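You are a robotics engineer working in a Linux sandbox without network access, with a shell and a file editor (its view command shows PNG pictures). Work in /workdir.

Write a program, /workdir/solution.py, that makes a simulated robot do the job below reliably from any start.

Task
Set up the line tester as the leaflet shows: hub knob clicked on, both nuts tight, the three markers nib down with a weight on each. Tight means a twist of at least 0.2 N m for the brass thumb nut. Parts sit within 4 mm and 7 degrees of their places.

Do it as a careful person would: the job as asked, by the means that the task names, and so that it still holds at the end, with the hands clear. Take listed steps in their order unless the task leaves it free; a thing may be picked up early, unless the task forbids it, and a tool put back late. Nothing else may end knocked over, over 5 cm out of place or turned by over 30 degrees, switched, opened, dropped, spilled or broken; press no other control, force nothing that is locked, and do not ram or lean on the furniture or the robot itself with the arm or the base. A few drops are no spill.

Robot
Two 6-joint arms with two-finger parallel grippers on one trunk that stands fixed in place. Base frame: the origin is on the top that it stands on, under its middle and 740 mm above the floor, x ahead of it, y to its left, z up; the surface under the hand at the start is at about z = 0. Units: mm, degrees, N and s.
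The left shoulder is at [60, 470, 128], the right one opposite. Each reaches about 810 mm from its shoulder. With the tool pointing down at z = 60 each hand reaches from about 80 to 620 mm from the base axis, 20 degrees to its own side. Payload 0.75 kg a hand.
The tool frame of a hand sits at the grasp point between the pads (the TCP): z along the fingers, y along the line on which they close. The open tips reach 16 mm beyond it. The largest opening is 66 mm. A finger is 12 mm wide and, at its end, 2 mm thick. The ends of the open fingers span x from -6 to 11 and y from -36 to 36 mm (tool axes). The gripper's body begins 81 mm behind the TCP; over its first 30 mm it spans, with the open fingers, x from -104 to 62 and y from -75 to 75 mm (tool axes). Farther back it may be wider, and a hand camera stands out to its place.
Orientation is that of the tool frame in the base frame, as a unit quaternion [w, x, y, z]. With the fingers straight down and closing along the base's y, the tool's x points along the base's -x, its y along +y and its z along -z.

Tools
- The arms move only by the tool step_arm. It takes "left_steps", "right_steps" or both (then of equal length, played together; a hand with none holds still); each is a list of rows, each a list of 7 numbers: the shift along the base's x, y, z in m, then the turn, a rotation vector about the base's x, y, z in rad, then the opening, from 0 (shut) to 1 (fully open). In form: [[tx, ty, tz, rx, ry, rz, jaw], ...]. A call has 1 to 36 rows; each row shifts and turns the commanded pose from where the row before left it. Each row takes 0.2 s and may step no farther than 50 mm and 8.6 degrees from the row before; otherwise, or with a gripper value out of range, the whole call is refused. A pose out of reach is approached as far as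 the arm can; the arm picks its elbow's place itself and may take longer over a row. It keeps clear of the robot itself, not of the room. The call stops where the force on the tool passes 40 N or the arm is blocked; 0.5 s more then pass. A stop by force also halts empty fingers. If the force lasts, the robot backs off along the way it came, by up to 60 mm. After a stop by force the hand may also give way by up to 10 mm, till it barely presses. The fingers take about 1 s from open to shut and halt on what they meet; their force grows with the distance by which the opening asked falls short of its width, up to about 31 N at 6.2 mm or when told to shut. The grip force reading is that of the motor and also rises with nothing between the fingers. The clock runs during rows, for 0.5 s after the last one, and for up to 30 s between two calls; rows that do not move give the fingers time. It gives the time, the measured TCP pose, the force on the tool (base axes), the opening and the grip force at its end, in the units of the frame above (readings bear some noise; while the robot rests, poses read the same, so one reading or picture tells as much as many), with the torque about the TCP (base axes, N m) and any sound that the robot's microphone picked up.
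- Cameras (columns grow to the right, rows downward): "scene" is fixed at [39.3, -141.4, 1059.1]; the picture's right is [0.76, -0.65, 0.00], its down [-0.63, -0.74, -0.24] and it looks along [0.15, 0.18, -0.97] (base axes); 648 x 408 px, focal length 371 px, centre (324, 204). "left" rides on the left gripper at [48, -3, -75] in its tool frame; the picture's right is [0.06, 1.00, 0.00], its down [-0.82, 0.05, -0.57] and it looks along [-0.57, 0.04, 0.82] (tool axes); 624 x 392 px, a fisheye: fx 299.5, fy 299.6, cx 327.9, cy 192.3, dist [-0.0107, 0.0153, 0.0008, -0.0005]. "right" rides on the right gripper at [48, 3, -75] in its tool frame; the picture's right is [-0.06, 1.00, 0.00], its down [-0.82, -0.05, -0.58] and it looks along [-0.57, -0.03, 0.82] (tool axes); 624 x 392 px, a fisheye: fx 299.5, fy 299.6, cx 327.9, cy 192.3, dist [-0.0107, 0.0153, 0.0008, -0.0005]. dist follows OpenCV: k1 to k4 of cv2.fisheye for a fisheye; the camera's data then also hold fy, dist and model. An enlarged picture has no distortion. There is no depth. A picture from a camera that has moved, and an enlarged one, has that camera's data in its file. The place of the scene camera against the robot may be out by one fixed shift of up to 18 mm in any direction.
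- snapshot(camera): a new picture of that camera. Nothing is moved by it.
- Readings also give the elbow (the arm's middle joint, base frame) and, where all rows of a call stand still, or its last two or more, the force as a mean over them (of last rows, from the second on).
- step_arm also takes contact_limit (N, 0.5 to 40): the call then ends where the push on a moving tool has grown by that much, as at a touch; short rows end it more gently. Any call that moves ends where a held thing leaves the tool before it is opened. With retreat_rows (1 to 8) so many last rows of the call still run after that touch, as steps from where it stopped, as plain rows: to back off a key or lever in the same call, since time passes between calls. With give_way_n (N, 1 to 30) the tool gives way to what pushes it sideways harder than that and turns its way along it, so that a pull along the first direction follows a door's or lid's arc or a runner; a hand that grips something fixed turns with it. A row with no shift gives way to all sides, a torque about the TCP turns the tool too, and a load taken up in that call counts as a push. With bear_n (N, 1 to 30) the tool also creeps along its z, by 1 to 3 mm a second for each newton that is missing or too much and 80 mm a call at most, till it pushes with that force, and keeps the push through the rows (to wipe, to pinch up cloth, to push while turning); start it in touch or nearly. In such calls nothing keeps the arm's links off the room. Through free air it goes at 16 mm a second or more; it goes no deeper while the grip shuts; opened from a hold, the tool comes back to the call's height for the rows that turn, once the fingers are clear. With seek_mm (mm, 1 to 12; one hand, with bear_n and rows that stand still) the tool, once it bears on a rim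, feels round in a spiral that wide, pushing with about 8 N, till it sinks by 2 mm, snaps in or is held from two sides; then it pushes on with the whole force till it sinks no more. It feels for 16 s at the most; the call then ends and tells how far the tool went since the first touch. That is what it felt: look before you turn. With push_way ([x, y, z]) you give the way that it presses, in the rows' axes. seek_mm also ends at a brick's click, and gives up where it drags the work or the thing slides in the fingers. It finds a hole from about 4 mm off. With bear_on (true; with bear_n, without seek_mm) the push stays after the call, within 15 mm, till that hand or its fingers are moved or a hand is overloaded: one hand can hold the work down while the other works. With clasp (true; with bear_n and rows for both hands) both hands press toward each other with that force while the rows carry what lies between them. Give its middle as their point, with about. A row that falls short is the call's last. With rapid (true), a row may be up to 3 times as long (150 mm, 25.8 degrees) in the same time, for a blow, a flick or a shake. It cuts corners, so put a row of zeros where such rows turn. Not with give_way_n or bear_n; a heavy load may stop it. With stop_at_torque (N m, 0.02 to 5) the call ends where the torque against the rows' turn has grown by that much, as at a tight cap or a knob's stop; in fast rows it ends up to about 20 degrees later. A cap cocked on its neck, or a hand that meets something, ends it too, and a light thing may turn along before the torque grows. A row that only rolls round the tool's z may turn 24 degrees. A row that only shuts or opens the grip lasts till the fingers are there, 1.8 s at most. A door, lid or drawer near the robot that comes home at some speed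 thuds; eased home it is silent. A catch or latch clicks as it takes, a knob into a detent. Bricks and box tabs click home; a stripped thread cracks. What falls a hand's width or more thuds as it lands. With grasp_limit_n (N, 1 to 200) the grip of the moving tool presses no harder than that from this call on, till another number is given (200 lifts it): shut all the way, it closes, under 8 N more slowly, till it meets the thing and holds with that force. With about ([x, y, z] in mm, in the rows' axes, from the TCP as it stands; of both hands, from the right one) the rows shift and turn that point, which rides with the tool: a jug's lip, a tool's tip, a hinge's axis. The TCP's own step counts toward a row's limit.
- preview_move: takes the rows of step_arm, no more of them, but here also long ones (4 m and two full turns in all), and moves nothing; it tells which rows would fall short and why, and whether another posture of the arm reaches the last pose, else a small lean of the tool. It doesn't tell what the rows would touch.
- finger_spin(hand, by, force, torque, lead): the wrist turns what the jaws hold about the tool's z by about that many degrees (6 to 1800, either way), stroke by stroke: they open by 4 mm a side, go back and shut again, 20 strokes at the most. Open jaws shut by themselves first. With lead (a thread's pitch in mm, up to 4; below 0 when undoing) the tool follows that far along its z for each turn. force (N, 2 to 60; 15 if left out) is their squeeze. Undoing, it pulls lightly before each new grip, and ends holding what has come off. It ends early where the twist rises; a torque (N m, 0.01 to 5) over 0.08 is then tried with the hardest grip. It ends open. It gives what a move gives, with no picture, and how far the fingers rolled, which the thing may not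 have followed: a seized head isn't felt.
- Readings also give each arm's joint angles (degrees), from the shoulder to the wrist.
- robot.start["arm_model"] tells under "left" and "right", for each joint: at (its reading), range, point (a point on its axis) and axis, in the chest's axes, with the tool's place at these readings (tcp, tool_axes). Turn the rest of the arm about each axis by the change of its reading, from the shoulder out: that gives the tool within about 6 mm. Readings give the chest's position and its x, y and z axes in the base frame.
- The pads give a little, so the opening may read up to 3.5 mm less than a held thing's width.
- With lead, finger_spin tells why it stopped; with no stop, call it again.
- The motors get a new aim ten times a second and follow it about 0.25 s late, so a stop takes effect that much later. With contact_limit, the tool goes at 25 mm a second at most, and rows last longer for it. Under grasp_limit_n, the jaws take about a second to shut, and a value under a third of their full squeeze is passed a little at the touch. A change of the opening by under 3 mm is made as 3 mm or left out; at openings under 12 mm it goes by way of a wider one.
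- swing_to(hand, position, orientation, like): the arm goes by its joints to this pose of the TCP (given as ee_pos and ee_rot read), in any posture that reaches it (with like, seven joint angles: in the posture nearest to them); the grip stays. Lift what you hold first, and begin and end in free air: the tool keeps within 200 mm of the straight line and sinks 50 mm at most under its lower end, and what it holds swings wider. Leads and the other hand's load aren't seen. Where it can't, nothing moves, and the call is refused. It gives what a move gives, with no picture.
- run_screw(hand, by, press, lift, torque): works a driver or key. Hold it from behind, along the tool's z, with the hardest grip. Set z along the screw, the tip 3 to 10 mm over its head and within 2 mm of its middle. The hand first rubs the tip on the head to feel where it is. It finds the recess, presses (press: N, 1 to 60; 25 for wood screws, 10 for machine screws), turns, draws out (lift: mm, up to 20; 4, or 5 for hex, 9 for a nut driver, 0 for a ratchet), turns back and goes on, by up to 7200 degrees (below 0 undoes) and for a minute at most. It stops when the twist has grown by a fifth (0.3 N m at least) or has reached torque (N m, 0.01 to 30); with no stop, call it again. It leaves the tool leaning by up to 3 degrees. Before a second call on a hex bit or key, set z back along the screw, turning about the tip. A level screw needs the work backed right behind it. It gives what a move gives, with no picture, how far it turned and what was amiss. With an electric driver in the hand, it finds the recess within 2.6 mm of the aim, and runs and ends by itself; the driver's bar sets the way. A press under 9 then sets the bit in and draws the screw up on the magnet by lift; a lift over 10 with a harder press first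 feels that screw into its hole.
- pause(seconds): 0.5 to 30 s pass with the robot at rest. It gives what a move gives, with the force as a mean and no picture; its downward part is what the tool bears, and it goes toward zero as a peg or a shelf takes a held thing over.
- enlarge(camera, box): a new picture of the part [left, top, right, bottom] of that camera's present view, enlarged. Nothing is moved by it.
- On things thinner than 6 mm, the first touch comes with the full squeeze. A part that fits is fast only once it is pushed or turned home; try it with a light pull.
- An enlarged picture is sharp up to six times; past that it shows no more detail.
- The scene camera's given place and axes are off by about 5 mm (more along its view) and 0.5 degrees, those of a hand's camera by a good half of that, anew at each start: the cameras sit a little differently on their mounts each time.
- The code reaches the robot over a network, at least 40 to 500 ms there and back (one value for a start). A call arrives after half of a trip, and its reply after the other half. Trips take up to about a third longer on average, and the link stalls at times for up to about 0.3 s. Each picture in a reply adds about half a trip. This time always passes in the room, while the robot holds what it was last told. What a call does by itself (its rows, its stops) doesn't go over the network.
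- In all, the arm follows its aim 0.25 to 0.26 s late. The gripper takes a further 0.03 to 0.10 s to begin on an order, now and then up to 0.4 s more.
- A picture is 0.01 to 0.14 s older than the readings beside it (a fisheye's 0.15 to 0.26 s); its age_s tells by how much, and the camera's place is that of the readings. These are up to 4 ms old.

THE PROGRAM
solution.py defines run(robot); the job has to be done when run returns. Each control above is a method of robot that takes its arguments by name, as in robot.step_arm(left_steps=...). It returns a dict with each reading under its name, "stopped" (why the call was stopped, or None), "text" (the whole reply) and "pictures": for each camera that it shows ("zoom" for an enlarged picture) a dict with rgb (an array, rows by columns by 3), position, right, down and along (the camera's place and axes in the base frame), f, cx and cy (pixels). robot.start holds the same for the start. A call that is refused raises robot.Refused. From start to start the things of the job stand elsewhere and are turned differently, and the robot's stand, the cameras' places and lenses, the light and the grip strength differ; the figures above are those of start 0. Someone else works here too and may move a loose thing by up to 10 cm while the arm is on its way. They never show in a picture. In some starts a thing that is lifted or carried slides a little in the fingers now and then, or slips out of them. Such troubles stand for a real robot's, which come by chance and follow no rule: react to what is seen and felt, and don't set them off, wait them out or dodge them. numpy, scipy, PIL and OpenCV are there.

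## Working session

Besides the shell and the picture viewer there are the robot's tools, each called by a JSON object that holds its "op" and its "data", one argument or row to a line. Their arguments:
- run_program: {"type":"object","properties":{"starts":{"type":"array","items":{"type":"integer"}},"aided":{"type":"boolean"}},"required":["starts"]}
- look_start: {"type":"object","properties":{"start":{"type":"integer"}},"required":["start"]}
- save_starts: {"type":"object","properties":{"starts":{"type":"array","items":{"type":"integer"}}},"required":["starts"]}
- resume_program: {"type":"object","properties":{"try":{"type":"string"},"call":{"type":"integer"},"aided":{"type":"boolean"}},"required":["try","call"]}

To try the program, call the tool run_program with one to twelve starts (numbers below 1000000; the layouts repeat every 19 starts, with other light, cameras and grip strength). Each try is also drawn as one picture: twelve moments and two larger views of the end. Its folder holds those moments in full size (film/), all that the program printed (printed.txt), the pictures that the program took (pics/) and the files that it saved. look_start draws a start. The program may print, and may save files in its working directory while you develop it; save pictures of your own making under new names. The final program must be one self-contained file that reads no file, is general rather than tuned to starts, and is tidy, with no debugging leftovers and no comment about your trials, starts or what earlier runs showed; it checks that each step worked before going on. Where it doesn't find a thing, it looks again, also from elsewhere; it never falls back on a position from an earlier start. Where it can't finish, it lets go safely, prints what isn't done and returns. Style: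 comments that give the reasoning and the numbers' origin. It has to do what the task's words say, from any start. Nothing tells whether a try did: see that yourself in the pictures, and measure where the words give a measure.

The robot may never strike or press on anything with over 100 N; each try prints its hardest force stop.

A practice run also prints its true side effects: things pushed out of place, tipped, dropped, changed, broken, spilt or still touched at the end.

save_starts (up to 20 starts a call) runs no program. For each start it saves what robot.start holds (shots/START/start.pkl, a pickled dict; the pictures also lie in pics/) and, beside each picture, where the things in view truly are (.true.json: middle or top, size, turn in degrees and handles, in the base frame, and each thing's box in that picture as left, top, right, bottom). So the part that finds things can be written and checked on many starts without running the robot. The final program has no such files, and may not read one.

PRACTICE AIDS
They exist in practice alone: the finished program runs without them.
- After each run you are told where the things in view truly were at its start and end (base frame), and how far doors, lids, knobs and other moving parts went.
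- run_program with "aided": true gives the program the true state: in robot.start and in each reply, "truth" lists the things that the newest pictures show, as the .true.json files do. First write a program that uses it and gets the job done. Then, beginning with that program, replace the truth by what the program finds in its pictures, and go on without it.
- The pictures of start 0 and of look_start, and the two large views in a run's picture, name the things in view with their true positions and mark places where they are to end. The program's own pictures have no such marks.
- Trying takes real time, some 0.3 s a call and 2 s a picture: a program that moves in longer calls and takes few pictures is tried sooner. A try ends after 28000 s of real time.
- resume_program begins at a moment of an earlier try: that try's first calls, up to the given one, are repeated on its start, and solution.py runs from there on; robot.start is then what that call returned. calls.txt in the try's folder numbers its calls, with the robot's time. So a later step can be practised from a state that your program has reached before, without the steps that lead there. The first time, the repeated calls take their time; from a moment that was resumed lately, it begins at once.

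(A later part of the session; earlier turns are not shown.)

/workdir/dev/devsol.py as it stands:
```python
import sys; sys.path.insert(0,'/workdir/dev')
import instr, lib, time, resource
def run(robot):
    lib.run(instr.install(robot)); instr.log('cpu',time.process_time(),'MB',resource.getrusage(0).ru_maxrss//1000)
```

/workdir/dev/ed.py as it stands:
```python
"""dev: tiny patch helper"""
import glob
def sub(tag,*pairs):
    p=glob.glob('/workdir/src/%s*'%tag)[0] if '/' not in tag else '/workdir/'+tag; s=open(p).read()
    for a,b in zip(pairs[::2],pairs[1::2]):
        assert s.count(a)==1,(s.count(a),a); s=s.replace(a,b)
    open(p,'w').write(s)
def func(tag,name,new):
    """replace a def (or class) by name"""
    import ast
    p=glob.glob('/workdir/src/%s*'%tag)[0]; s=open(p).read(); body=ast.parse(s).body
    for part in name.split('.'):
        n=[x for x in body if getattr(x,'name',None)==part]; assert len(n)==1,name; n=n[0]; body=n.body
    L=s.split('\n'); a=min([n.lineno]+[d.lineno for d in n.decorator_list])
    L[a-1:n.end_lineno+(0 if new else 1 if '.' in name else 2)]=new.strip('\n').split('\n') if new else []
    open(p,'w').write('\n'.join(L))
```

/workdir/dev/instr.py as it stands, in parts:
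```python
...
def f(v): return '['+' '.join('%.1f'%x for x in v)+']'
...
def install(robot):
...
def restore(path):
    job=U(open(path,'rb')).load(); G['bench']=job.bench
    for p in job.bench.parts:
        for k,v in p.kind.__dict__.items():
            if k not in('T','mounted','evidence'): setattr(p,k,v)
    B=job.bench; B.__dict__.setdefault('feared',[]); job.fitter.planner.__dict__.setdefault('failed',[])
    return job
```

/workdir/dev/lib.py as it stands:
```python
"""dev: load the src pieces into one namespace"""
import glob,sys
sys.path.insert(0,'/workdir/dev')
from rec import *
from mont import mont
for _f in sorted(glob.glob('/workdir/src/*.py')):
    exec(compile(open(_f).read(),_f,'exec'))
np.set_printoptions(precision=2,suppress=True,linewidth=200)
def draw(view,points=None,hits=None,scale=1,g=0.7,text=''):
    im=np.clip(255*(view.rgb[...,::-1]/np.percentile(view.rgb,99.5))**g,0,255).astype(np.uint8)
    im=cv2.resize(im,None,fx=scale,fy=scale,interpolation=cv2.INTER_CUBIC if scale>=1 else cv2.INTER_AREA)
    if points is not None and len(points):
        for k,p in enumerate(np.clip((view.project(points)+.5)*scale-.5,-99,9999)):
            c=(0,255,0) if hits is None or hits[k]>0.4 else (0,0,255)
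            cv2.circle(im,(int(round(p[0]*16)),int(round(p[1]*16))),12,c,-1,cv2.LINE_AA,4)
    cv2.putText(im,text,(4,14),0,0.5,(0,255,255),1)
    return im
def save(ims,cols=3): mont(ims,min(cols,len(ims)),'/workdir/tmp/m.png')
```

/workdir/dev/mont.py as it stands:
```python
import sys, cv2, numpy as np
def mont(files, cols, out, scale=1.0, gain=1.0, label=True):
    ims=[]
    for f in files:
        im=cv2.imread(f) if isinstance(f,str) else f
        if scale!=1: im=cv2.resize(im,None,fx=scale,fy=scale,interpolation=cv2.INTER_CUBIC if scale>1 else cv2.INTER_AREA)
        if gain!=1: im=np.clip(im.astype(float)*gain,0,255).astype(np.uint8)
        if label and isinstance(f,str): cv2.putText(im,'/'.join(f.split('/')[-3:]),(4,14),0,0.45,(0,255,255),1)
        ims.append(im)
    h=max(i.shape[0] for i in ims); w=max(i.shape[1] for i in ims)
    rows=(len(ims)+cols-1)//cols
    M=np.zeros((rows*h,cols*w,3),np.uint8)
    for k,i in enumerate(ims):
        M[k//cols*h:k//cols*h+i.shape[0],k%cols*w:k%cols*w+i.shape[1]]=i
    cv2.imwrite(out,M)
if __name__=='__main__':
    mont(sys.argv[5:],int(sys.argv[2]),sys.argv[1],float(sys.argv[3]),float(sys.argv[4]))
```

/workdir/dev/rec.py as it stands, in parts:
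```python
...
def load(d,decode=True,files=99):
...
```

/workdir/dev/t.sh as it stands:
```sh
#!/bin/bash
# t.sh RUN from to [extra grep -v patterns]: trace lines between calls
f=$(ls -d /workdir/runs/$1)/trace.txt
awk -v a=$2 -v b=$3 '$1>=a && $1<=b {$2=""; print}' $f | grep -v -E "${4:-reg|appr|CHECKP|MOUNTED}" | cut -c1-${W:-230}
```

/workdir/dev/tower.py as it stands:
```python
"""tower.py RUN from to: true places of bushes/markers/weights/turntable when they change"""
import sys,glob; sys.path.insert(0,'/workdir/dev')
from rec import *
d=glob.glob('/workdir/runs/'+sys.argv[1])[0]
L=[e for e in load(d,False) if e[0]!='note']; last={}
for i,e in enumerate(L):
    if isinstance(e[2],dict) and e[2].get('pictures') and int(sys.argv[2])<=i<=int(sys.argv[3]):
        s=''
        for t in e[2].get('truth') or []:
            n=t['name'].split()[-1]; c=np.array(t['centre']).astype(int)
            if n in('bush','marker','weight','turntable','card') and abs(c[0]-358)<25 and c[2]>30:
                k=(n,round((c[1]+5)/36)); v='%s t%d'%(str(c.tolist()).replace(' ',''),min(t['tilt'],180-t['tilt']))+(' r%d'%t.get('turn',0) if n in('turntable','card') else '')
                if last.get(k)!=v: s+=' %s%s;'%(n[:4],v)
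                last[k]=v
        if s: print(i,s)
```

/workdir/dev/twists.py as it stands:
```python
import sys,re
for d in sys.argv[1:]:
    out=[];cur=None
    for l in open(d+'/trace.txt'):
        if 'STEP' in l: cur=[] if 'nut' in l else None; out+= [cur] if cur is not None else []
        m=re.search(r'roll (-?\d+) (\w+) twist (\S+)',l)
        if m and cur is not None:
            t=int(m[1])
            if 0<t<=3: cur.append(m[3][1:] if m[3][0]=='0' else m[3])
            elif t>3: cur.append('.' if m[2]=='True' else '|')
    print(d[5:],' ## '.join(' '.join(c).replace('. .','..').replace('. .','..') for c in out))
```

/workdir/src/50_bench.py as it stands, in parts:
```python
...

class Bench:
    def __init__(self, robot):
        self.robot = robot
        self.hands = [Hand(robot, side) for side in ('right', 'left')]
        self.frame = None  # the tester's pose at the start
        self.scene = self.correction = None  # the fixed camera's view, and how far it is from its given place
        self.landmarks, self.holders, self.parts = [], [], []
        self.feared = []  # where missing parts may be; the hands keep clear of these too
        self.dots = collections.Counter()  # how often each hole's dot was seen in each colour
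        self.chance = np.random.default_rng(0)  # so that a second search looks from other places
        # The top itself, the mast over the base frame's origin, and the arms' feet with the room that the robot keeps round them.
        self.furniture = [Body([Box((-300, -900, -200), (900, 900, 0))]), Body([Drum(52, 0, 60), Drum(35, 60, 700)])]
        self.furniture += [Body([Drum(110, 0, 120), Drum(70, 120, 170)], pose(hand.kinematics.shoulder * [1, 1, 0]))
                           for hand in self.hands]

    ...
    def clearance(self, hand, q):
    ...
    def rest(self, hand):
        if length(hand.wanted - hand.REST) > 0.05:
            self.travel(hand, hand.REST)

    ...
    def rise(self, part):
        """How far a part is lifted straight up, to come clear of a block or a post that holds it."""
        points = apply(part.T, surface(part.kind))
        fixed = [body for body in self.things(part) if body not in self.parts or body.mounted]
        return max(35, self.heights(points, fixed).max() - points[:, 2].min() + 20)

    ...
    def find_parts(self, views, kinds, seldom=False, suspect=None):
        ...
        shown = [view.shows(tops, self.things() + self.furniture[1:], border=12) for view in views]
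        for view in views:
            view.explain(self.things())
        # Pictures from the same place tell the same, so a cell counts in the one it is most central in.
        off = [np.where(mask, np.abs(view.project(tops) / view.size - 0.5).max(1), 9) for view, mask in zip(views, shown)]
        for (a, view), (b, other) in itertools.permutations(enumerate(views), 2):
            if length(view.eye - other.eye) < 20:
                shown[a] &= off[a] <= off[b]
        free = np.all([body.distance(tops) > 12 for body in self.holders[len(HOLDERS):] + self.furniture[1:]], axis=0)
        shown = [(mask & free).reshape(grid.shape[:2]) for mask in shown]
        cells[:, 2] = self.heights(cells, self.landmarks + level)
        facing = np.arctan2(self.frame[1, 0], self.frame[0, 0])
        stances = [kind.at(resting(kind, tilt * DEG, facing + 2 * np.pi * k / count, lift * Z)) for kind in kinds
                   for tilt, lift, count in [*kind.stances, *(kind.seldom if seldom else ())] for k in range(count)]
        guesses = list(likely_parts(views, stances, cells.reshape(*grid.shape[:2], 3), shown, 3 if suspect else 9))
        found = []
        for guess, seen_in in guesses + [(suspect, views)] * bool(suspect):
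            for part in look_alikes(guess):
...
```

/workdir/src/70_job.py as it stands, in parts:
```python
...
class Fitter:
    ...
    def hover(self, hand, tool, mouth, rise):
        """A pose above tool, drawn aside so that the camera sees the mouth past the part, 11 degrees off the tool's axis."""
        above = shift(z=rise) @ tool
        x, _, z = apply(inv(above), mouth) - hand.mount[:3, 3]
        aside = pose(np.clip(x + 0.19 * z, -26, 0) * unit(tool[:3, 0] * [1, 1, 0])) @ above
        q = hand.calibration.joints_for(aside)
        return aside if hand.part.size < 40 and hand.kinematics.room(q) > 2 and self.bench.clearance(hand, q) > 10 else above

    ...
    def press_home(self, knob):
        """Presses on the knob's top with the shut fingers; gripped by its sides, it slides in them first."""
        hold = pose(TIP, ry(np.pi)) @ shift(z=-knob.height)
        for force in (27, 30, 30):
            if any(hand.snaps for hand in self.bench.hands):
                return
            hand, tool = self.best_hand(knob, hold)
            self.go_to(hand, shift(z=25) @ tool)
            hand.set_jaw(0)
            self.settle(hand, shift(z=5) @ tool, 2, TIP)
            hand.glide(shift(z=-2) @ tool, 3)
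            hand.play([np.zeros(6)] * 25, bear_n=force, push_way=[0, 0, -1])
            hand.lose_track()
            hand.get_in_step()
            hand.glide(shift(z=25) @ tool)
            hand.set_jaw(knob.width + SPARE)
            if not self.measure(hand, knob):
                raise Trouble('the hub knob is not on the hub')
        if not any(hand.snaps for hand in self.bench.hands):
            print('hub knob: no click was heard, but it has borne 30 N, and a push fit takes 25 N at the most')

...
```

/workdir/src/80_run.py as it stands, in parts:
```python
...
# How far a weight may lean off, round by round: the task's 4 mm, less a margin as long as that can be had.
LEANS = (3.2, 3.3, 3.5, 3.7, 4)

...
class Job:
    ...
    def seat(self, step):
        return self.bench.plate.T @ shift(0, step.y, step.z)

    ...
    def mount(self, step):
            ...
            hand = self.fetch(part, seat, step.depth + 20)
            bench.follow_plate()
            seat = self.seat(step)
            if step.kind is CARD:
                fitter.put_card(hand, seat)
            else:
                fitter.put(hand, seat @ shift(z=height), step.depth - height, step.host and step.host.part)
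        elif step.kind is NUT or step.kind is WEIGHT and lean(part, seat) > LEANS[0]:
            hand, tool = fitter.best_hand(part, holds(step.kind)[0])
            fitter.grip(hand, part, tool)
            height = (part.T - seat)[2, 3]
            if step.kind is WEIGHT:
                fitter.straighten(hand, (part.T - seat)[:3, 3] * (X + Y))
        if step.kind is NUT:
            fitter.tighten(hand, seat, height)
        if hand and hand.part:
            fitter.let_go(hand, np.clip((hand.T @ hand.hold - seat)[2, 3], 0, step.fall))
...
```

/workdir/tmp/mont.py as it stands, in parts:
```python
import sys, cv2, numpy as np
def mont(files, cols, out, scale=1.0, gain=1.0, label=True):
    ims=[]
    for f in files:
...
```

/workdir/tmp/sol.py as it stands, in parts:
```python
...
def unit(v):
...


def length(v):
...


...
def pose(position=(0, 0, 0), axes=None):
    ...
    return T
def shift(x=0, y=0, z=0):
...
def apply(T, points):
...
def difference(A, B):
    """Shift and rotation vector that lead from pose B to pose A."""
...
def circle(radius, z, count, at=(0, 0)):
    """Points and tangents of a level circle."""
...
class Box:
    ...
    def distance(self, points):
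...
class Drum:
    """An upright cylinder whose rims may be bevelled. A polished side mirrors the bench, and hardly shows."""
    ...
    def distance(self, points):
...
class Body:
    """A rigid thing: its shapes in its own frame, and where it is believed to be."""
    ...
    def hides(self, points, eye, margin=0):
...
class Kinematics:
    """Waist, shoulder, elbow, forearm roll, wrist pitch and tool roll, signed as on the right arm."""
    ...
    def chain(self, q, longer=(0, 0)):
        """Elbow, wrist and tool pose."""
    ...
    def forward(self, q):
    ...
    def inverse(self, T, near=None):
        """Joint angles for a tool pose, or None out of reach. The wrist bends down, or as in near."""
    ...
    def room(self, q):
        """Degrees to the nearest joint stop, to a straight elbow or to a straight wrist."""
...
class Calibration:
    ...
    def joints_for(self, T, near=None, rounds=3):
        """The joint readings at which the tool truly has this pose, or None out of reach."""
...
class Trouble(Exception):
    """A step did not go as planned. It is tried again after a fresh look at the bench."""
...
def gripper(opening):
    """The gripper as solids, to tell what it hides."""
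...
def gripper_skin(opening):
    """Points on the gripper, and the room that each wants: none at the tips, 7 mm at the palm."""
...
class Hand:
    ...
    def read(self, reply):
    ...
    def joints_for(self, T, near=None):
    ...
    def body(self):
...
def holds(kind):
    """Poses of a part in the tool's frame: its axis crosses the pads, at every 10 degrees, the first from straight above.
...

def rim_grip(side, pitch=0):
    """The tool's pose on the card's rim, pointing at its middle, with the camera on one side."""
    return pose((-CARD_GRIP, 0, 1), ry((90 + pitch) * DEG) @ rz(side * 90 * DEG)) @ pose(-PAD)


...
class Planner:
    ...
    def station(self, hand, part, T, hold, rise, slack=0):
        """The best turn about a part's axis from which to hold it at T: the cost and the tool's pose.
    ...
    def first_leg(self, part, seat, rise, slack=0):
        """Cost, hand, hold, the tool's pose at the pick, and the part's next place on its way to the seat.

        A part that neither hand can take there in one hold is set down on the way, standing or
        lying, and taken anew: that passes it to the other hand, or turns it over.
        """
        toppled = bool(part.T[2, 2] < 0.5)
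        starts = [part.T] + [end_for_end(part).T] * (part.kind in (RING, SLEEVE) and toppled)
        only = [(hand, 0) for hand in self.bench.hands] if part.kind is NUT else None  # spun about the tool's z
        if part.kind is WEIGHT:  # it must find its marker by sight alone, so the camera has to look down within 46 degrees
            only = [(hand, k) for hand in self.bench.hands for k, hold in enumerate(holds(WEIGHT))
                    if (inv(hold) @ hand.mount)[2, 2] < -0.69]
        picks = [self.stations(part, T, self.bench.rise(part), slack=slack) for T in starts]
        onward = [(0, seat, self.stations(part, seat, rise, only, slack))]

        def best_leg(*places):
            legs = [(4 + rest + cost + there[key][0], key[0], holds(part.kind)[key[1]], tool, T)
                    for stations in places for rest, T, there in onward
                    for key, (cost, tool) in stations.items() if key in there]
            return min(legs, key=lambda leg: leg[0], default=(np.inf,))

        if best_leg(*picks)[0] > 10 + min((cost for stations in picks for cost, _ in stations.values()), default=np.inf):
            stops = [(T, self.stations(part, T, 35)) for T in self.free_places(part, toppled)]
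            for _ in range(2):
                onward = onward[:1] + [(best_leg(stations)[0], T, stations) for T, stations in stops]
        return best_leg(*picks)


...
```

```bash
cd /workdir; cat > solution.py <<'EOF'
import sys; sys.path.insert(0,'/workdir/dev')
from lib import *
def run(robot):
    B=Bench(robot); rng=np.random.default_rng(1); out=[]
    for h in B.hands: B.rest(h)
    for h,sg in zip(B.hands,(1,-1)):
      for target in ('foot','mast'):
        n=0
        while n<(130 if target=='foot' else 70):
            c=h.kinematics.shoulder*[1,1,0] if target=='foot' else np.zeros(3)
            a=sg*rng.uniform(-30,110)*DEG if target=='foot' else -sg*rng.uniform(-20,100)*DEG
            d=np.array([np.cos(a),np.sin(a),0]); z=rng.choice([22,22,45,70,100])
            R=rz(a+rng.normal()*.5)@ry(np.pi+rng.uniform(-10,45)*DEG)@rz(rng.uniform(0,2*np.pi))
            Ts=[pose(c+d*r+z*Z,R) for r in (np.arange(230,70,-5) if target=='foot' else np.arange(180,20,-5))]
            qs=[h.kinematics.inverse(T,h.REST) for T in Ts]; ok=[h.kinematics.room(q)>3 for q in qs]
            m=ok.index(False) if False in ok else len(ok)
            if m<14: continue
            n+=1; Ts=Ts[:m]; mid=[h.kinematics.forward(h.wanted+(qs[0]-h.wanted)*s) for s in (.3,.6,.85)]
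            seq=[h.command]+mid+Ts
            rows=[[*map(float,difference(b,a_)*[1e-3,1e-3,1e-3,1,1,1]),.6] for a_,b in zip(seq,seq[1:])]
            try: t=robot.preview_move(**{h.side+'_steps':rows})['text']
            except robot.Refused as e: t='REFUSED '+str(e)
            out.append((h.side,target,Ts,qs[:m],t))
    pickle.dump(out,open('probe.pkl','wb'))
EOF
```

```text
(no output)
```

{"op": "run_program", "data": {
  "starts": [7],
  "aided": true
}}

```text
start 7: the program ran to its end; ended at 61 s after 404 calls; force stops 0; side effects: none; picture: runs/021_start7/film.png
truly, at the start (base frame, mm): 
truly, at the end (base frame, mm):
```

```bash
cd /workdir; cat > tmp/a.py <<'EOF'
from lib import *
O=pickle.load(open('runs/021_start7/probe.pkl','rb'))
print(O[0][4][:500]); print(O[3][4][:300])
C=collections.Counter((o[1],re.sub(r'[\d.]+','N',m[1]) if (m:=re.search(r'row \d+: ([^;]*)',o[4])) else o[4][:40]) for o in O); print(C)
EOF
dev/py tmp/a.py
```

```text
right hand would fall short: row 20, 21, 22, 23, 24, 25, 26, 27, 28, 29, 30, 31, 32, 33, 34, 35 (row 20: the arm would meet the robot's body; short by 4.0 mm and 0.0 degrees; no clear posture reaches the last pose from here)
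right hand would fall short: row 19, 20, 21, 22, 23, 24, 25, 26, 27, 28, 29, 30, 31, 32, 33, 34, 35 (row 19: the arm would meet the robot's body; short by 7.0 mm and 0.0 degrees; no clear posture reaches the last pose from here)
Counter({('foot', "the arm would meet the robot's body"): 259, ('mast', "the arm would meet the robot's body"): 136, ('mast', 'every row is in reach'): 4, ('foot', 'every row is in reach'): 1})
```

```bash
cd /workdir; cat > tmp/a.py <<'EOF'
from lib import *
O=pickle.load(open('runs/021_start7/probe.pkl','rb'))
st=pickle.load(open('shots/0/start.pkl','rb')); K={s:Kinematics(st,s) for s in('left','right')}
D=[]
for side,tg,Ts,qs,t in O:
    m=re.search(r'\(row (\d+):',t)
    if not m or int(m[1])<6: continue
    k=int(m[1])-5; pts,room=gripper_skin(40); q=qs[k]; e,w,_=K[side].chain(q)
    c=K[side].shoulder*[1,1,0]*(tg=='foot'); sg=[1,1 if side=='right' else -1,1] if tg=='foot' else 1
    D.append((tg,(apply(Ts[k],pts)-c)*sg,(np.linspace(e,w,12)-c)*sg,room))
pickle.dump(D,open('tmp/D.pkl','wb'))
ims=[]
for tg in('foot','mast'):
    P=np.vstack([d[1] for d in D if d[0]==tg])
    for a,b in((0,30),(30,70),(70,100),(100,135),(135,180)):
        im=np.full((260,260,3),255,np.uint8); p=P[(P[:,2]>a)&(P[:,2]<b)]
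        o=60 if tg=='foot' else 130
        for r in(50,100,150): cv2.circle(im,(o,o),r,(0,200,0),1)
        for x,y,_ in p:
            if 0<=x+o<260 and 0<=y+o<260: im[int(y+o),int(x+o)]=0
        cv2.putText(im,'%s %d-%d'%(tg,a,b),(2,12),0,.4,(0,0,255)); ims.append(im)
save(ims,5)
EOF
dev/py tmp/a.py
```

```text
(no output)
```

View /workdir/tmp/m.png

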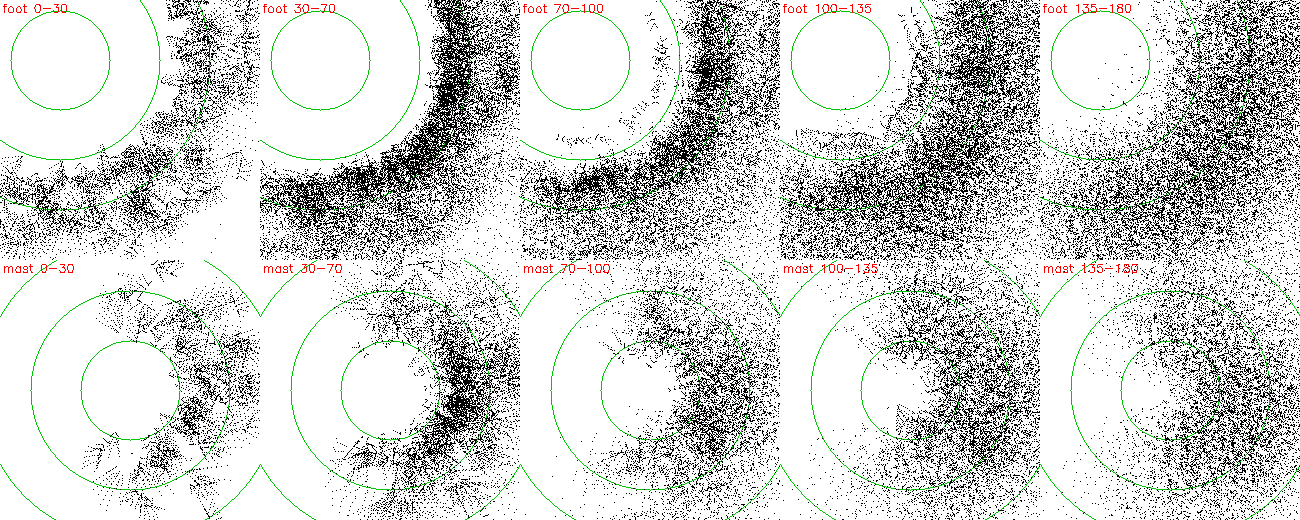

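```bash
cd /workdir; cat > tmp/a.py <<'EOF'
from lib import *
D=pickle.load(open('tmp/D.pkl','rb'))
def ev(tg,shapes,name):
    b=Body(shapes); g=np.array([min((b.distance(d[1])-d[3]).min(),(b.distance(d[2])-50).min()) for d in D if d[0]==tg]); print(name,len(g),np.percentile(g,[2,10,50,90,97,100]).round(1))
ev('foot',[Drum(110,0,120),Drum(70,120,170)],'old')
for r,h,r2,h2 in((112,90,75,170),(114,85,75,170),(114,80,72,170),(116,80,72,170),(114,85,80,150)): ev('foot',[Drum(r,0,h),Drum(r2,h,h2)],(r,h,r2,h2))
ev('mast',[Drum(52,0,60),Drum(35,60,700)],'old')
for r,h,r2 in((52,35,25),(50,35,22),(52,40,28),(48,30,18)): ev('mast',[Drum(r,0,h),Drum(r2,h,700)],(r,h,r2))
EOF
dev/py tmp/a.py
```

```text
old 259 [-30.6 -25.7  -5.2  10.3  15.   18.7]
(112, 90, 75, 170) 259 [-26.6 -11.2   1.3  11.5  15.2  17.5]
(114, 85, 75, 170) 259 [-26.6 -11.2   0.7  10.1  13.5  16.4]
(114, 80, 72, 170) 259 [-23.6  -9.6   1.9  11.2  13.5  17.6]
(116, 80, 72, 170) 259 [-23.6 -10.8   0.7   9.2  11.9  15.6]
(114, 85, 80, 150) 259 [-23.9 -11.    1.2  10.   13.5  16.4]
old 136 [-41.  -36.1 -13.9   7.   11.3  15.4]
(52, 35, 25) 136 [-31.  -26.1  -4.3  11.   14.7  21.8]
(50, 35, 22) 136 [-28.  -23.1  -1.8  12.9  16.7  24.8]
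(52, 40, 28) 136 [-34.  -29.1  -7.2   9.8  13.2  18.8]
(48, 30, 18) 136 [-24.  -19.1   2.2  16.8  19.8  28.8]
```

```bash
cd /workdir; cat > tmp/a.py <<'EOF'
from lib import *
D=pickle.load(open('tmp/D.pkl','rb')); pts,room=gripper_skin(40)
for tg,sh in(('foot',[Drum(112,0,88),Drum(75,88,170)]),('mast',[Drum(50,0,35),Drum(22,35,700)])):
  b=Body(sh); G=collections.defaultdict(list)
  for d in D:
    if d[0]!=tg: continue
    g=b.distance(d[1]); i=g.argmin(); p=pts[i]
    zone='tip' if p[2]>10 else 'fing' if p[2]>-30 else 'knuck' if p[2]>-72 and abs(p[0])<30 else 'cube' if p[0]>40 else 'd405' if p[0]<-50 else 'rail' if p[2]>-109 else 'motor'
    a=np.arctan2(d[1][i,1],d[1][i,0])/DEG
    G[zone].append((g[i],a,d[1][i,2]))
  for z,v in G.items():
    v=np.array(v); print(tg,z,len(v),np.percentile(v[:,0],[0,25,50,75,100]).round(0))
  if tg=='foot':
    v=np.array(G['tip']+G['fing']); print([(a,np.percentile(w,[0,50,100]).round(0).tolist()) for a in range(-30,120,15) if len(w:=v[(v[:,1]>=a-7.5)&(v[:,1]<a+7.5),0])])
    print([(a,np.percentile(w,[0,50,100]).round(0).tolist()) for a in range(0,120,20) if len(w:=v[(v[:,2]>=a)&(v[:,2]<a+20),0])])
EOF
dev/py tmp/a.py
```

```text
foot tip 89 [-17.  -2.   2.   7.  17.]
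foot knuck 60 [-11.   1.   9.  14.  21.]
foot fing 52 [-6.  4.  9. 13. 18.]
foot rail 25 [-3.  5.  7. 11. 21.]
foot d405 23 [-36. -20. -11.  -3.   4.]
foot cube 10 [-16. -10.  -5.  -4.   3.]
[(-30, [12.0, 12.0, 12.0]), (-15, [-5.0, 7.0, 18.0]), (0, [-1.0, 4.0, 12.0]), (15, [-8.0, 9.0, 15.0]), (30, [-5.0, 4.0, 17.0]), (45, [-9.0, 6.0, 18.0]), (60, [-17.0, 4.0, 14.0]), (75, [-7.0, -1.0, 6.0]), (90, [-9.0, 3.0, 11.0]), (105, [-8.0, 4.0, 14.0])]
[(0, [-17.0, -1.0, 11.0]), (20, [-0.0, 8.0, 18.0]), (40, [1.0, 10.0, 18.0]), (60, [-9.0, 6.0, 18.0]), (80, [-6.0, 1.0, 16.0]), (100, [-3.0, -1.0, 2.0])]
mast knuck 5 [-14. -10.  -1.   1.   9.]
mast d405 21 [-21. -17. -10.  -2.  15.]
mast tip 36 [-10.   2.   7.  13.  19.]
mast cube 11 [-21. -10.  -0.   3.   5.]
mast fing 21 [ 4.  8. 13. 16. 25.]
mast rail 35 [-21. -10.  -2.   8.  19.]
mast motor 7 [-21. -18. -16.  -6.   4.]
```

```bash
cd /workdir; cat > tmp/e.py <<'EOF'
from ed import *
sub('50','''

class Bench:''','''

class Trunk(Body):
    """A fixed part of the robot. By preview_move, a hand is kept 0 to 14 mm off it, as it happens to be turned."""

    def distance(self, points):
        beyond = super().distance(points) - 14
        return np.maximum(beyond, beyond / 4)  # so that a plan in need may try those 14 mm


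class Bench:''',
'''        # The top itself, the mast over the base frame's origin, and the arms' feet with the room that the robot keeps round them.
        self.furniture = [Body([Box((-300, -900, -200), (900, 900, 0))]), Body([Drum(52, 0, 60), Drum(35, 60, 700)])]
        self.furniture += [Body([Drum(110, 0, 120), Drum(70, 120, 170)], pose(hand.kinematics.shoulder * [1, 1, 0]))
''','''        # The top itself, the mast over the base frame's origin, and the arms' feet.
        self.furniture = [Body([Box((-300, -900, -200), (900, 900, 0))]), Trunk([Drum(50, 0, 30), Drum(20, 30, 700)])]
        self.furniture += [Trunk([Drum(110, 0, 72), Drum(64, 72, 160)], pose(hand.kinematics.shoulder * [1, 1, 0]))
''',
'''        free = np.all([body.distance(tops) > 12 for body in self.holders[len(HOLDERS):] + self.furniture[1:]], axis=0)
''','''        free = np.all([body.distance(tops) > 12 for body in self.holders[len(HOLDERS):]]
                      + [body.distance(tops) > 0 for body in self.furniture[1:]], axis=0)
''')
sub('60','''        only = [(hand, 0) for hand in self.bench.hands] if part.kind is NUT else None  # spun about the tool's z
        if part.kind is WEIGHT:  # it must find its marker by sight alone, so the camera has to look down within 46 degrees
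            only = [(hand, k) for hand in self.bench.hands for k, hold in enumerate(holds(WEIGHT))
                    if (inv(hold) @ hand.mount)[2, 2] < -0.69]
''','','self.stations(part, seat, rise, only, slack)','self.stations(part, seat, rise, slack, mounting=True)',
'self.bench.rise(part), slack=slack)','self.bench.rise(part), slack)')
func('60','Planner.stations','''
    def stations(self, part, T, rise, slack=0, mounting=False):
        """For each hand and hold with which a part can be had at T, the cost and the tool's pose."""
        found = {(hand, k): self.station(hand, part, T, hold, rise, slack) for hand in self.bench.hands
                 for k, hold in enumerate(holds(part.kind)) if not mounting or suits(hand, part.kind, hold)}
        return {key: entry for key, entry in found.items() if entry[1] is not None}
''')
sub('60','''

def rim_grip(''','''

def suits(hand, kind, hold):
    """Whether a part can be mounted in a hold.

    A nut is spun about the tool's z. A weight must find its marker by sight alone, so the camera
    has to look down within 46 degrees.
    """
    return hold is holds(NUT)[0] if kind is NUT else kind is not WEIGHT or (inv(hold) @ hand.mount)[2, 2] < -0.69


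def rim_grip(''')
func('70','Fitter.best_hand','''
    def best_hand(self, part, choice):
        """The hand that has the easiest way to one of these holds on a part that is in place, and its tool's pose."""
        _, tool, hand = min(((*self.planner.station(hand, part, part.T, hold, 35, 2), hand) for hand in self.bench.hands
                             for hold in choice if suits(hand, part.kind, hold)), key=lambda entry: entry[0])
        if tool is None:
            raise Trouble(f'no way to the {part.name}')
        return hand, tool
''')
sub('70','self.best_hand(knob, hold)','self.best_hand(knob, [hold])','np.clip(x + 0.19 * z, -26, 0)','np.clip(x + 0.19 * z, -40, 0)')
sub('80','fitter.best_hand(part, holds(step.kind)[0])','fitter.best_hand(part, holds(step.kind))')
EOF
dev/py tmp/e.py
cat > tmp/a.py <<'EOF'
from instr import *
job=restore('runs/020_start32/ck_16.pkl'); B=job.bench; P=job.fitter.planner; F=job.fitter
st=job.steps[16]; seat=job.seat(st); part=[p for p in B.parts if p.kind is WEIGHT and not p.mounted][0]; h=B.hands[1]
for k in (1,0,35,34,33,32,31,30):
    hold=holds(WEIGHT)[k]; c,tool=P.station(h,part,seat@shift(z=5),hold,25,1)
    if tool is None: print(k,None); continue
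    h.part,h.hold,h.width=part,hold,24; mouth=apply(seat,15*Z); T=F.hover(h,tool,mouth,30); eye=(T@h.mount)[:3,3]
    rim=apply(st.host.part.T,circle(7.5,138,40)[0]); hid=part.at(T@hold).hides(rim,eye,.7)|gripper(24).at(T).hides(rim,eye,.7)
    print(k,'%.1f'%c,f((T-tool)[:3,3]),'seen',1-hid.mean())
EOF
dev/py tmp/a.py
```

```text
1 None
0 None
35 None
34 None
33 2.0 [-26.7 26.9 30.0] seen 1.0
32 1.5 [-28.2 28.4 30.0] seen 1.0
31 1.8 [-34.6 20.1 30.0] seen 0.625
30 2.2 [-34.6 20.1 30.0] seen 0.0
```

```bash
cd /workdir; cat > tmp/e.py <<'EOF'
from ed import *
func('70','Fitter.hover','''
    def hover(self, hand, tool, mouth, rise):
        """A pose above tool, drawn aside no farther than it takes for the camera to see the mouth past the part."""
        rim, above = mouth + circle(10, 0, 16)[0], shift(z=rise) @ tool
        options = []
        for aside in range(-40, 41, 8) if hand.part.size < 40 else [0]:
            T = pose(aside * unit(tool[:3, 0] * [1, 1, 0])) @ above
            q, eye = hand.calibration.joints_for(T), apply(T, hand.mount[:3, 3])
            if not aside or hand.kinematics.room(q) > 2 and self.bench.clearance(hand, q) > 10:
                hidden = hand.part.at(T @ hand.hold).hides(rim, eye) | hand.body().at(T).hides(rim, eye)
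                options.append((hidden.mean() + abs(aside) / 100, T))
        return min(options, key=lambda option: option[0])[1]
''')
EOF
dev/py tmp/e.py; dev/py tmp/a.py
cat > tmp/b.py <<'EOF'
from instr import *
job=restore('runs/020_start32/ck_0.pkl'); B=job.bench; P=job.fitter.planner; F=job.fitter
for st in job.steps:
    seat=job.seat(st); part=min([p for p in B.parts if p.kind is st.kind and not p.mounted],key=lambda p:length(p.centre-seat[:3,3])); s=part.name
    if part.size<40 and part.kind is not WEIGHT:
      for h in B.hands:
        for a in (0,20,60,340,300):
            hold=holds(part.kind)[a//10*len(part.grips)]; c,tool=P.station(h,part,seat,hold,st.depth+15,1)
            if tool is None: continue
            h.part,h.hold,h.width=part,hold,part.width-1; mouth=apply(seat,st.depth*Z); T=F.hover(h,tool,mouth,st.depth+20); h.part=None
            s+=' %s%d:%d'%(h.side[0],a,round((T-tool)[:3,3]@unit(tool[:3,0]*[1,1,0])))
      print(s)
    part.T=seat; part.mounted=True
EOF
dev/py tmp/b.py
```

```text
1 None
0 None
35 None
34 None
33 2.0 [-22.5 22.7 30.0] seen 1.0
32 1.5 [16.9 -17.0 30.0] seen 1.0
31 1.8 [20.7 -12.1 30.0] seen 1.0
30 2.2 [13.8 -8.1 30.0] seen 1.0
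bearing ring r0:-24 r340:-32 l0:-24 l20:-16 l340:-32
hub knob r0:-24 r20:-16 r60:0 r340:-32 l20:-16 l60:0 l340:-24
sleeve r0:-16 r20:-8 r60:0 r340:-24 r300:16 l60:0
sleeve r60:0 l0:-16 l20:-16 l60:0 l340:-24 l300:16
nut r0:-16 r20:-8 r60:0 r340:-24 r300:16 l60:0 l300:16
nut r20:0 r60:0 r340:-24 r300:16 l0:-16 l20:-8 l60:0 l340:-24 l300:16
bush r0:-16 r20:-8 r60:0 r340:-32 r300:16 l0:-16 l20:-8 l60:0 l340:-32 l300:16
bush r0:-16 r20:-8 r60:0 r340:-32 r300:16 l20:0 l60:0 l340:-32 l300:16
bush r20:0 r340:0 l0:0 l20:0 l60:0 l340:0 l300:0
```

```bash
cd /workdir; grep -E "CHECKPOINT 1[5678]" runs/020_start32/trace.txt; cat > dev/resume.py <<'EOF'
import sys; sys.path.insert(0,'/workdir/dev')
import instr, lib
def run(robot):
    rb=instr.install(robot); job=instr.restore('/workdir/runs/CK.pkl'); job.begin=lambda: None
    job.bench.furniture=lib.Bench.__init__.__wrapped__(b:=lib.Bench.__new__(lib.Bench),START(rb)) or b.furniture
    for h in job.bench.hands: h.read(robot.start)
    lib.Job=lambda r: job; lib.run(rb)
def START(rb):
    import pickle,types
    return types.SimpleNamespace(start=pickle.load(open('/workdir/shots/0/start.pkl','rb')))
EOF
sed -i 's/    lib.Job=lambda r: job; lib.run(rb)/    lib.Job.__init__=lambda s,r: s.__dict__.update(job.__dict__); del job.begin; lib.Job.begin=lambda s: None; lib.run(rb)/' dev/resume.py
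sed 's#CK#020_start32/ck_18#' dev/resume.py > solution.py
```

```text
 622 2792  CHECKPOINT 15
 646 2859  CHECKPOINT 16
 672 2928  CHECKPOINT 17
 696 2992  CHECKPOINT 18
```

{"op": "resume_program", "data": {
  "try": "020_start32",
  "call": 696,
  "aided": true
}}

```text
start 32: the program ran to its end; ended at 1856 s after 155 calls; force stops 0; side effects: none; picture: runs/022_start32/film.png
truly, at the start (base frame, mm): bearing ring middle [420.0, -399.0, 13.0], turned 133.0 degrees; black turntable middle [398.0, 265.0, 24.0], turned -173.0 degrees; round test card middle [409.0, -300.0, 40.0], turned -90.0 degrees; spacer sleeve middle [280.0, -423.0, 29.0], turned 79.0 degrees; spacer sleeve middle [291.0, -197.0, 38.0], turned 92.0 degrees; yellow bridge middle [209.0, -30.0, 25.0], turned -90.0 degrees; guide bush middle [211.0, -405.0, 23.0], turned -179.0 degrees; black sample marker middle [268.0, 245.0, 82.0], turned -90.0 degrees; steel weight middle [211.0, 305.0, 20.0], turned -90.0 degrees; guide bush middle [203.0, -202.0, 23.0], turned 61.0 degrees; blue sample marker middle [268.0, 185.0, 82.0], turned -90.0 degrees; steel weight middle [211.0, 245.0, 20.0], turned -90.0 degrees; guide bush middle [324.0, -367.0, 23.0], turned -25.0 degrees; red sample marker middle [268.0, 305.0, 82.0], turned -90.0 degrees; steel weight middle [211.0, 185.0, 20.0], turned -90.0 degrees; red hub knob middle [261.0, -338.0, 21.0], turned 21.0 degrees
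truly, at the end (base frame, mm): black turntable middle [358.0, -30.0, 44.0], turned 8.0 degrees; round test card middle [358.0, -30.0, 38.0], turned -83.0 degrees; spacer sleeve middle [359.0, 85.0, 50.0], turned -18.0 degrees; spacer sleeve middle [357.0, -143.0, 50.0], turned 77.0 degrees; yellow bridge middle [357.0, -30.0, 85.0], turned -91.0 degrees; guide bush middle [357.0, 44.0, 93.0], turned 62.0 degrees; black sample marker middle [357.0, 45.0, 108.0], turned 74.0 degrees; steel weight middle [357.0, 46.0, 173.0], turned 151.0 degrees; guide bush middle [358.0, 4.0, 93.0], turned -103.0 degrees; blue sample marker middle [358.0, 5.0, 108.0], turned 49.0 degrees; steel weight middle [359.0, -87.0, 173.0], turned 179.0 degrees; guide bush middle [357.0, -85.0, 93.0], turned 7.0 degrees; red sample marker middle [357.0, -86.0, 108.0], turned 3.0 degrees; steel weight middle [360.0, 7.0, 173.0], turned 136.0 degrees; brass thumb nut middle [357.0, -144.0, 98.0], turned 47.0 degrees; brass thumb nut middle [358.0, 84.0, 98.0], turned -41.0 degrees
The line tester is set up.
```

```bash
cd /workdir; grep -E "TROUBLE|LEAN|STRAIGHT|REVIEW|cpu" runs/022_start32/trace.txt | cut -c1-200; dev/py dev/tower.py 022_start32 0 700; W=150 dev/t.sh 022_start32 31 50 "reg|CHECKP|MOUNTED|LEAN"
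```

```text
  10 2092    LEAN True [3.0 5.4 0.4] | [357 -30  85] t0 [361  45 173] t3 [360 -80 173] t3 [362  10 173] t4
  21 2116    LEAN True [1.7 3.4 -0.1] | [357 -30  85] t0 [361  45 173] t3 [360 -80 173] t3 [362  10 173] t4
  31 2138    LEAN True [2.4 0.9 1.1] | [357 -30  85] t0 [361  45 173] t3 [360 -80 173] t3 [362  10 173] t4
  31 2138  REVIEW [False, False, True]
  51 2227    STRAIGHTEN [4.0 4.6 0.0] went [-4.7 -7.0 1.5]
  68 2295    STRAIGHTEN [2.2 4.1 0.0] went [-1.9 -6.8 2.1]
  83 2322    LEAN True [1.5 1.3 -0.3] | [357 -30  85] t0 [362  45 173] t3 [359 -87 173] t1 [360   7 173] t2
  94 2344    LEAN True [1.4 -1.2 0.4] | [357 -30  85] t0 [362  45 173] t3 [359 -87 173] t1 [360   7 173] t2
 104 2363    LEAN True [3.3 1.0 0.9] | [357 -30  85] t0 [362  45 173] t3 [359 -87 173] t1 [360   7 173] t2
 104 2363  REVIEW [True, True, False]
 117 2424    STRAIGHTEN [3.8 0.9 0.0] went [-6.4 -1.4 1.9]
 132 2443    LEAN True [1.8 2.1 0.3] | [357 -30  85] t0 [357  46 173] t1 [359 -87 173] t1 [360   7 173] t2
 143 2463    LEAN True [1.5 -1.0 0.0] | [357 -30  85] t0 [357  46 173] t1 [359 -87 173] t1 [360   7 173] t2
 153 2483    LEAN True [-1.0 1.6 1.1] | [357 -30  85] t0 [357  46 173] t1 [359 -87 173] t1 [360   7 173] t2
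 153 2483  REVIEW [True, True, True]
0  turn[358,-30,44] t0 r0; card[358,-30,38] t0 r0; bush[358,44,93] t0; mark[359,44,108] t3; weig[361,45,173] t3; bush[358,5,94] t4; mark[359,6,107] t4; weig[360,-80,173] t3; bush[357,-85,93] t1; mark[358,-84,108] t3; weig[362,10,173] t4;
54  weig[362,45,173] t3; bush[358,4,93] t0; mark[358,5,108] t2; weig[360,-80,173] t4; mark[358,-84,108] t4; weig[360,7,173] t2;
71  bush[358,44,93] t1; weig[359,-87,173] t1; bush[357,-85,93] t0; mark[357,-86,108] t1;
120  bush[357,44,93] t0; mark[357,45,108] t1; weig[357,46,173] t1;
31  confirm True 52 weight rig[1.7 75.2 173.4] t2.3 (err[-0.3 0.2 0.4] true t3)
31  REVIEW [False, False, True]
31  STEP 16 weight
37  measure 0.87/119 moved [0.6 -0.4 0.9] weight rig[2.7 40.0 173.6] t6.6 (err[-0.3 -0.0 0.6] true t4)
38  appr [3.3 2.2 -3.9 0.4 0.3 0.3]
39  appr [2.0 0.5 -2.2 0.0 -0.3 0.1]
40  appr [0.4 0.4 -1.3 0.0 -0.0 -0.2]
41  glide [-1.4 0.7 0.3 0.1 0.3 0.3] F [9.3 13.5 3.3]
42  appr [0.2 0.6 2.2 -0.0 -0.1 0.3]
43  appr [-0.7 0.8 -2.6 0.3 -0.0 -0.0]
44  appr [-0.2 -0.0 1.7 0.2 0.2 0.1]
45  jaw 0 24.0 27.2
46  glide [0.0 -1.0 1.7 -0.0 0.0 -0.0] F [-1.7 -1.7 -5.5]
47  glide [1.0 -0.6 -3.3 -0.2 0.2 0.1] F [8.4 10.7 1.8]
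48  glide [0.9 -0.5 -3.0 -0.3 0.1 -0.1] F [8.2 10.5 0.9]
49  glide [1.1 -0.2 -3.0 -0.3 0.1 -0.1] F [9.7 11.6 0.1]
50  glide [1.4 0.1 -3.0 -0.3 0.1 -0.1] F [8.1 11.8 1.3]
```

```bash
cd /workdir; dev/py - <<'EOF'
from ed import *
sub('80','LEANS = (3.2, 3.3, 3.5, 3.7, 4)','LEANS = (3.2, 3.2, 3.2, 3.3, 3.4, 3.6, 4)')
sub('dev/instr.py','''    B=job.bench; B.__dict__''','''    import types; b=Bench.__new__(Bench); getattr(Bench.__init__,'__wrapped__',Bench.__init__)(b,types.SimpleNamespace(start=pickle.load(open('/workdir/shots/0/start.pkl','rb')))); job.bench.furniture=b.furniture
    B=job.bench; B.__dict__''')
EOF
cat > dev/resume.py <<'EOF'
import sys; sys.path.insert(0,'/workdir/dev')
import instr, lib
def run(robot):
    rb=instr.install(robot); job=instr.restore('/workdir/runs/CK.pkl')
    for h in job.bench.hands: h.read(robot.start)
    lib.Job.__init__=lambda s,r: s.__dict__.update(job.__dict__); lib.Job.begin=lambda s: None; lib.run(rb)
EOF
time dev/py dev/plan0.py runs/019_* runs/020_* | sed -E 's/ [a-z]+:[rl][0-9]+\/[0-9]+\([0-9]\)//g'; cp dev/devsol.py solution.py
```

```text
019_start20 card:8 nut:l30/30(13)l0/0(7)
019_start25 card:7 slee:r50/40(15) bush:r130/50(19)r60/30(9)
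019_start28 ring:r20/20(11) card:8 knob:r90/0(15)r50/40(9) slee:r60/30(17)l30/30(6) nut:l140/40(28)l50/40(16)l0/0(7) bush:r40/40(10) weig:~l0/0(18)l20/20(6)
019_start35 card:8 slee:r60/30(11) nut:l40/22(18)r0/0(7) nut:l30/30(13)l0/0(7) bush:r40/40(10)
020_start21 card:9 slee:r90/0(17)r50/40(9) bush:r140/40(17)r60/30(9) weig:l110/19(17)l60/30(9)
020_start23 card:8 bush:r140/40(18)l60/30(9)
020_start26 ring:r0/0(20)l0/0(9) card:8 bush:r140/40(20)l60/30(10) weig:l90/15(23)l60/30(9)
020_start30 card:8 nut:l20/20(14)l0/0(7)
020_start32 card:8
020_start33 card:8 nut:l20/35(14)l0/0(7)
020_start36 ring:r20/20(11) card:7 bush:r140/40(18)l60/30(9)
020_start37 card:7 slee:r50/50(10) nut:l0/0(12) bush:r40/40(10)
real	4m57.531s
user	9m41.143s
sys	0m0.112s
```

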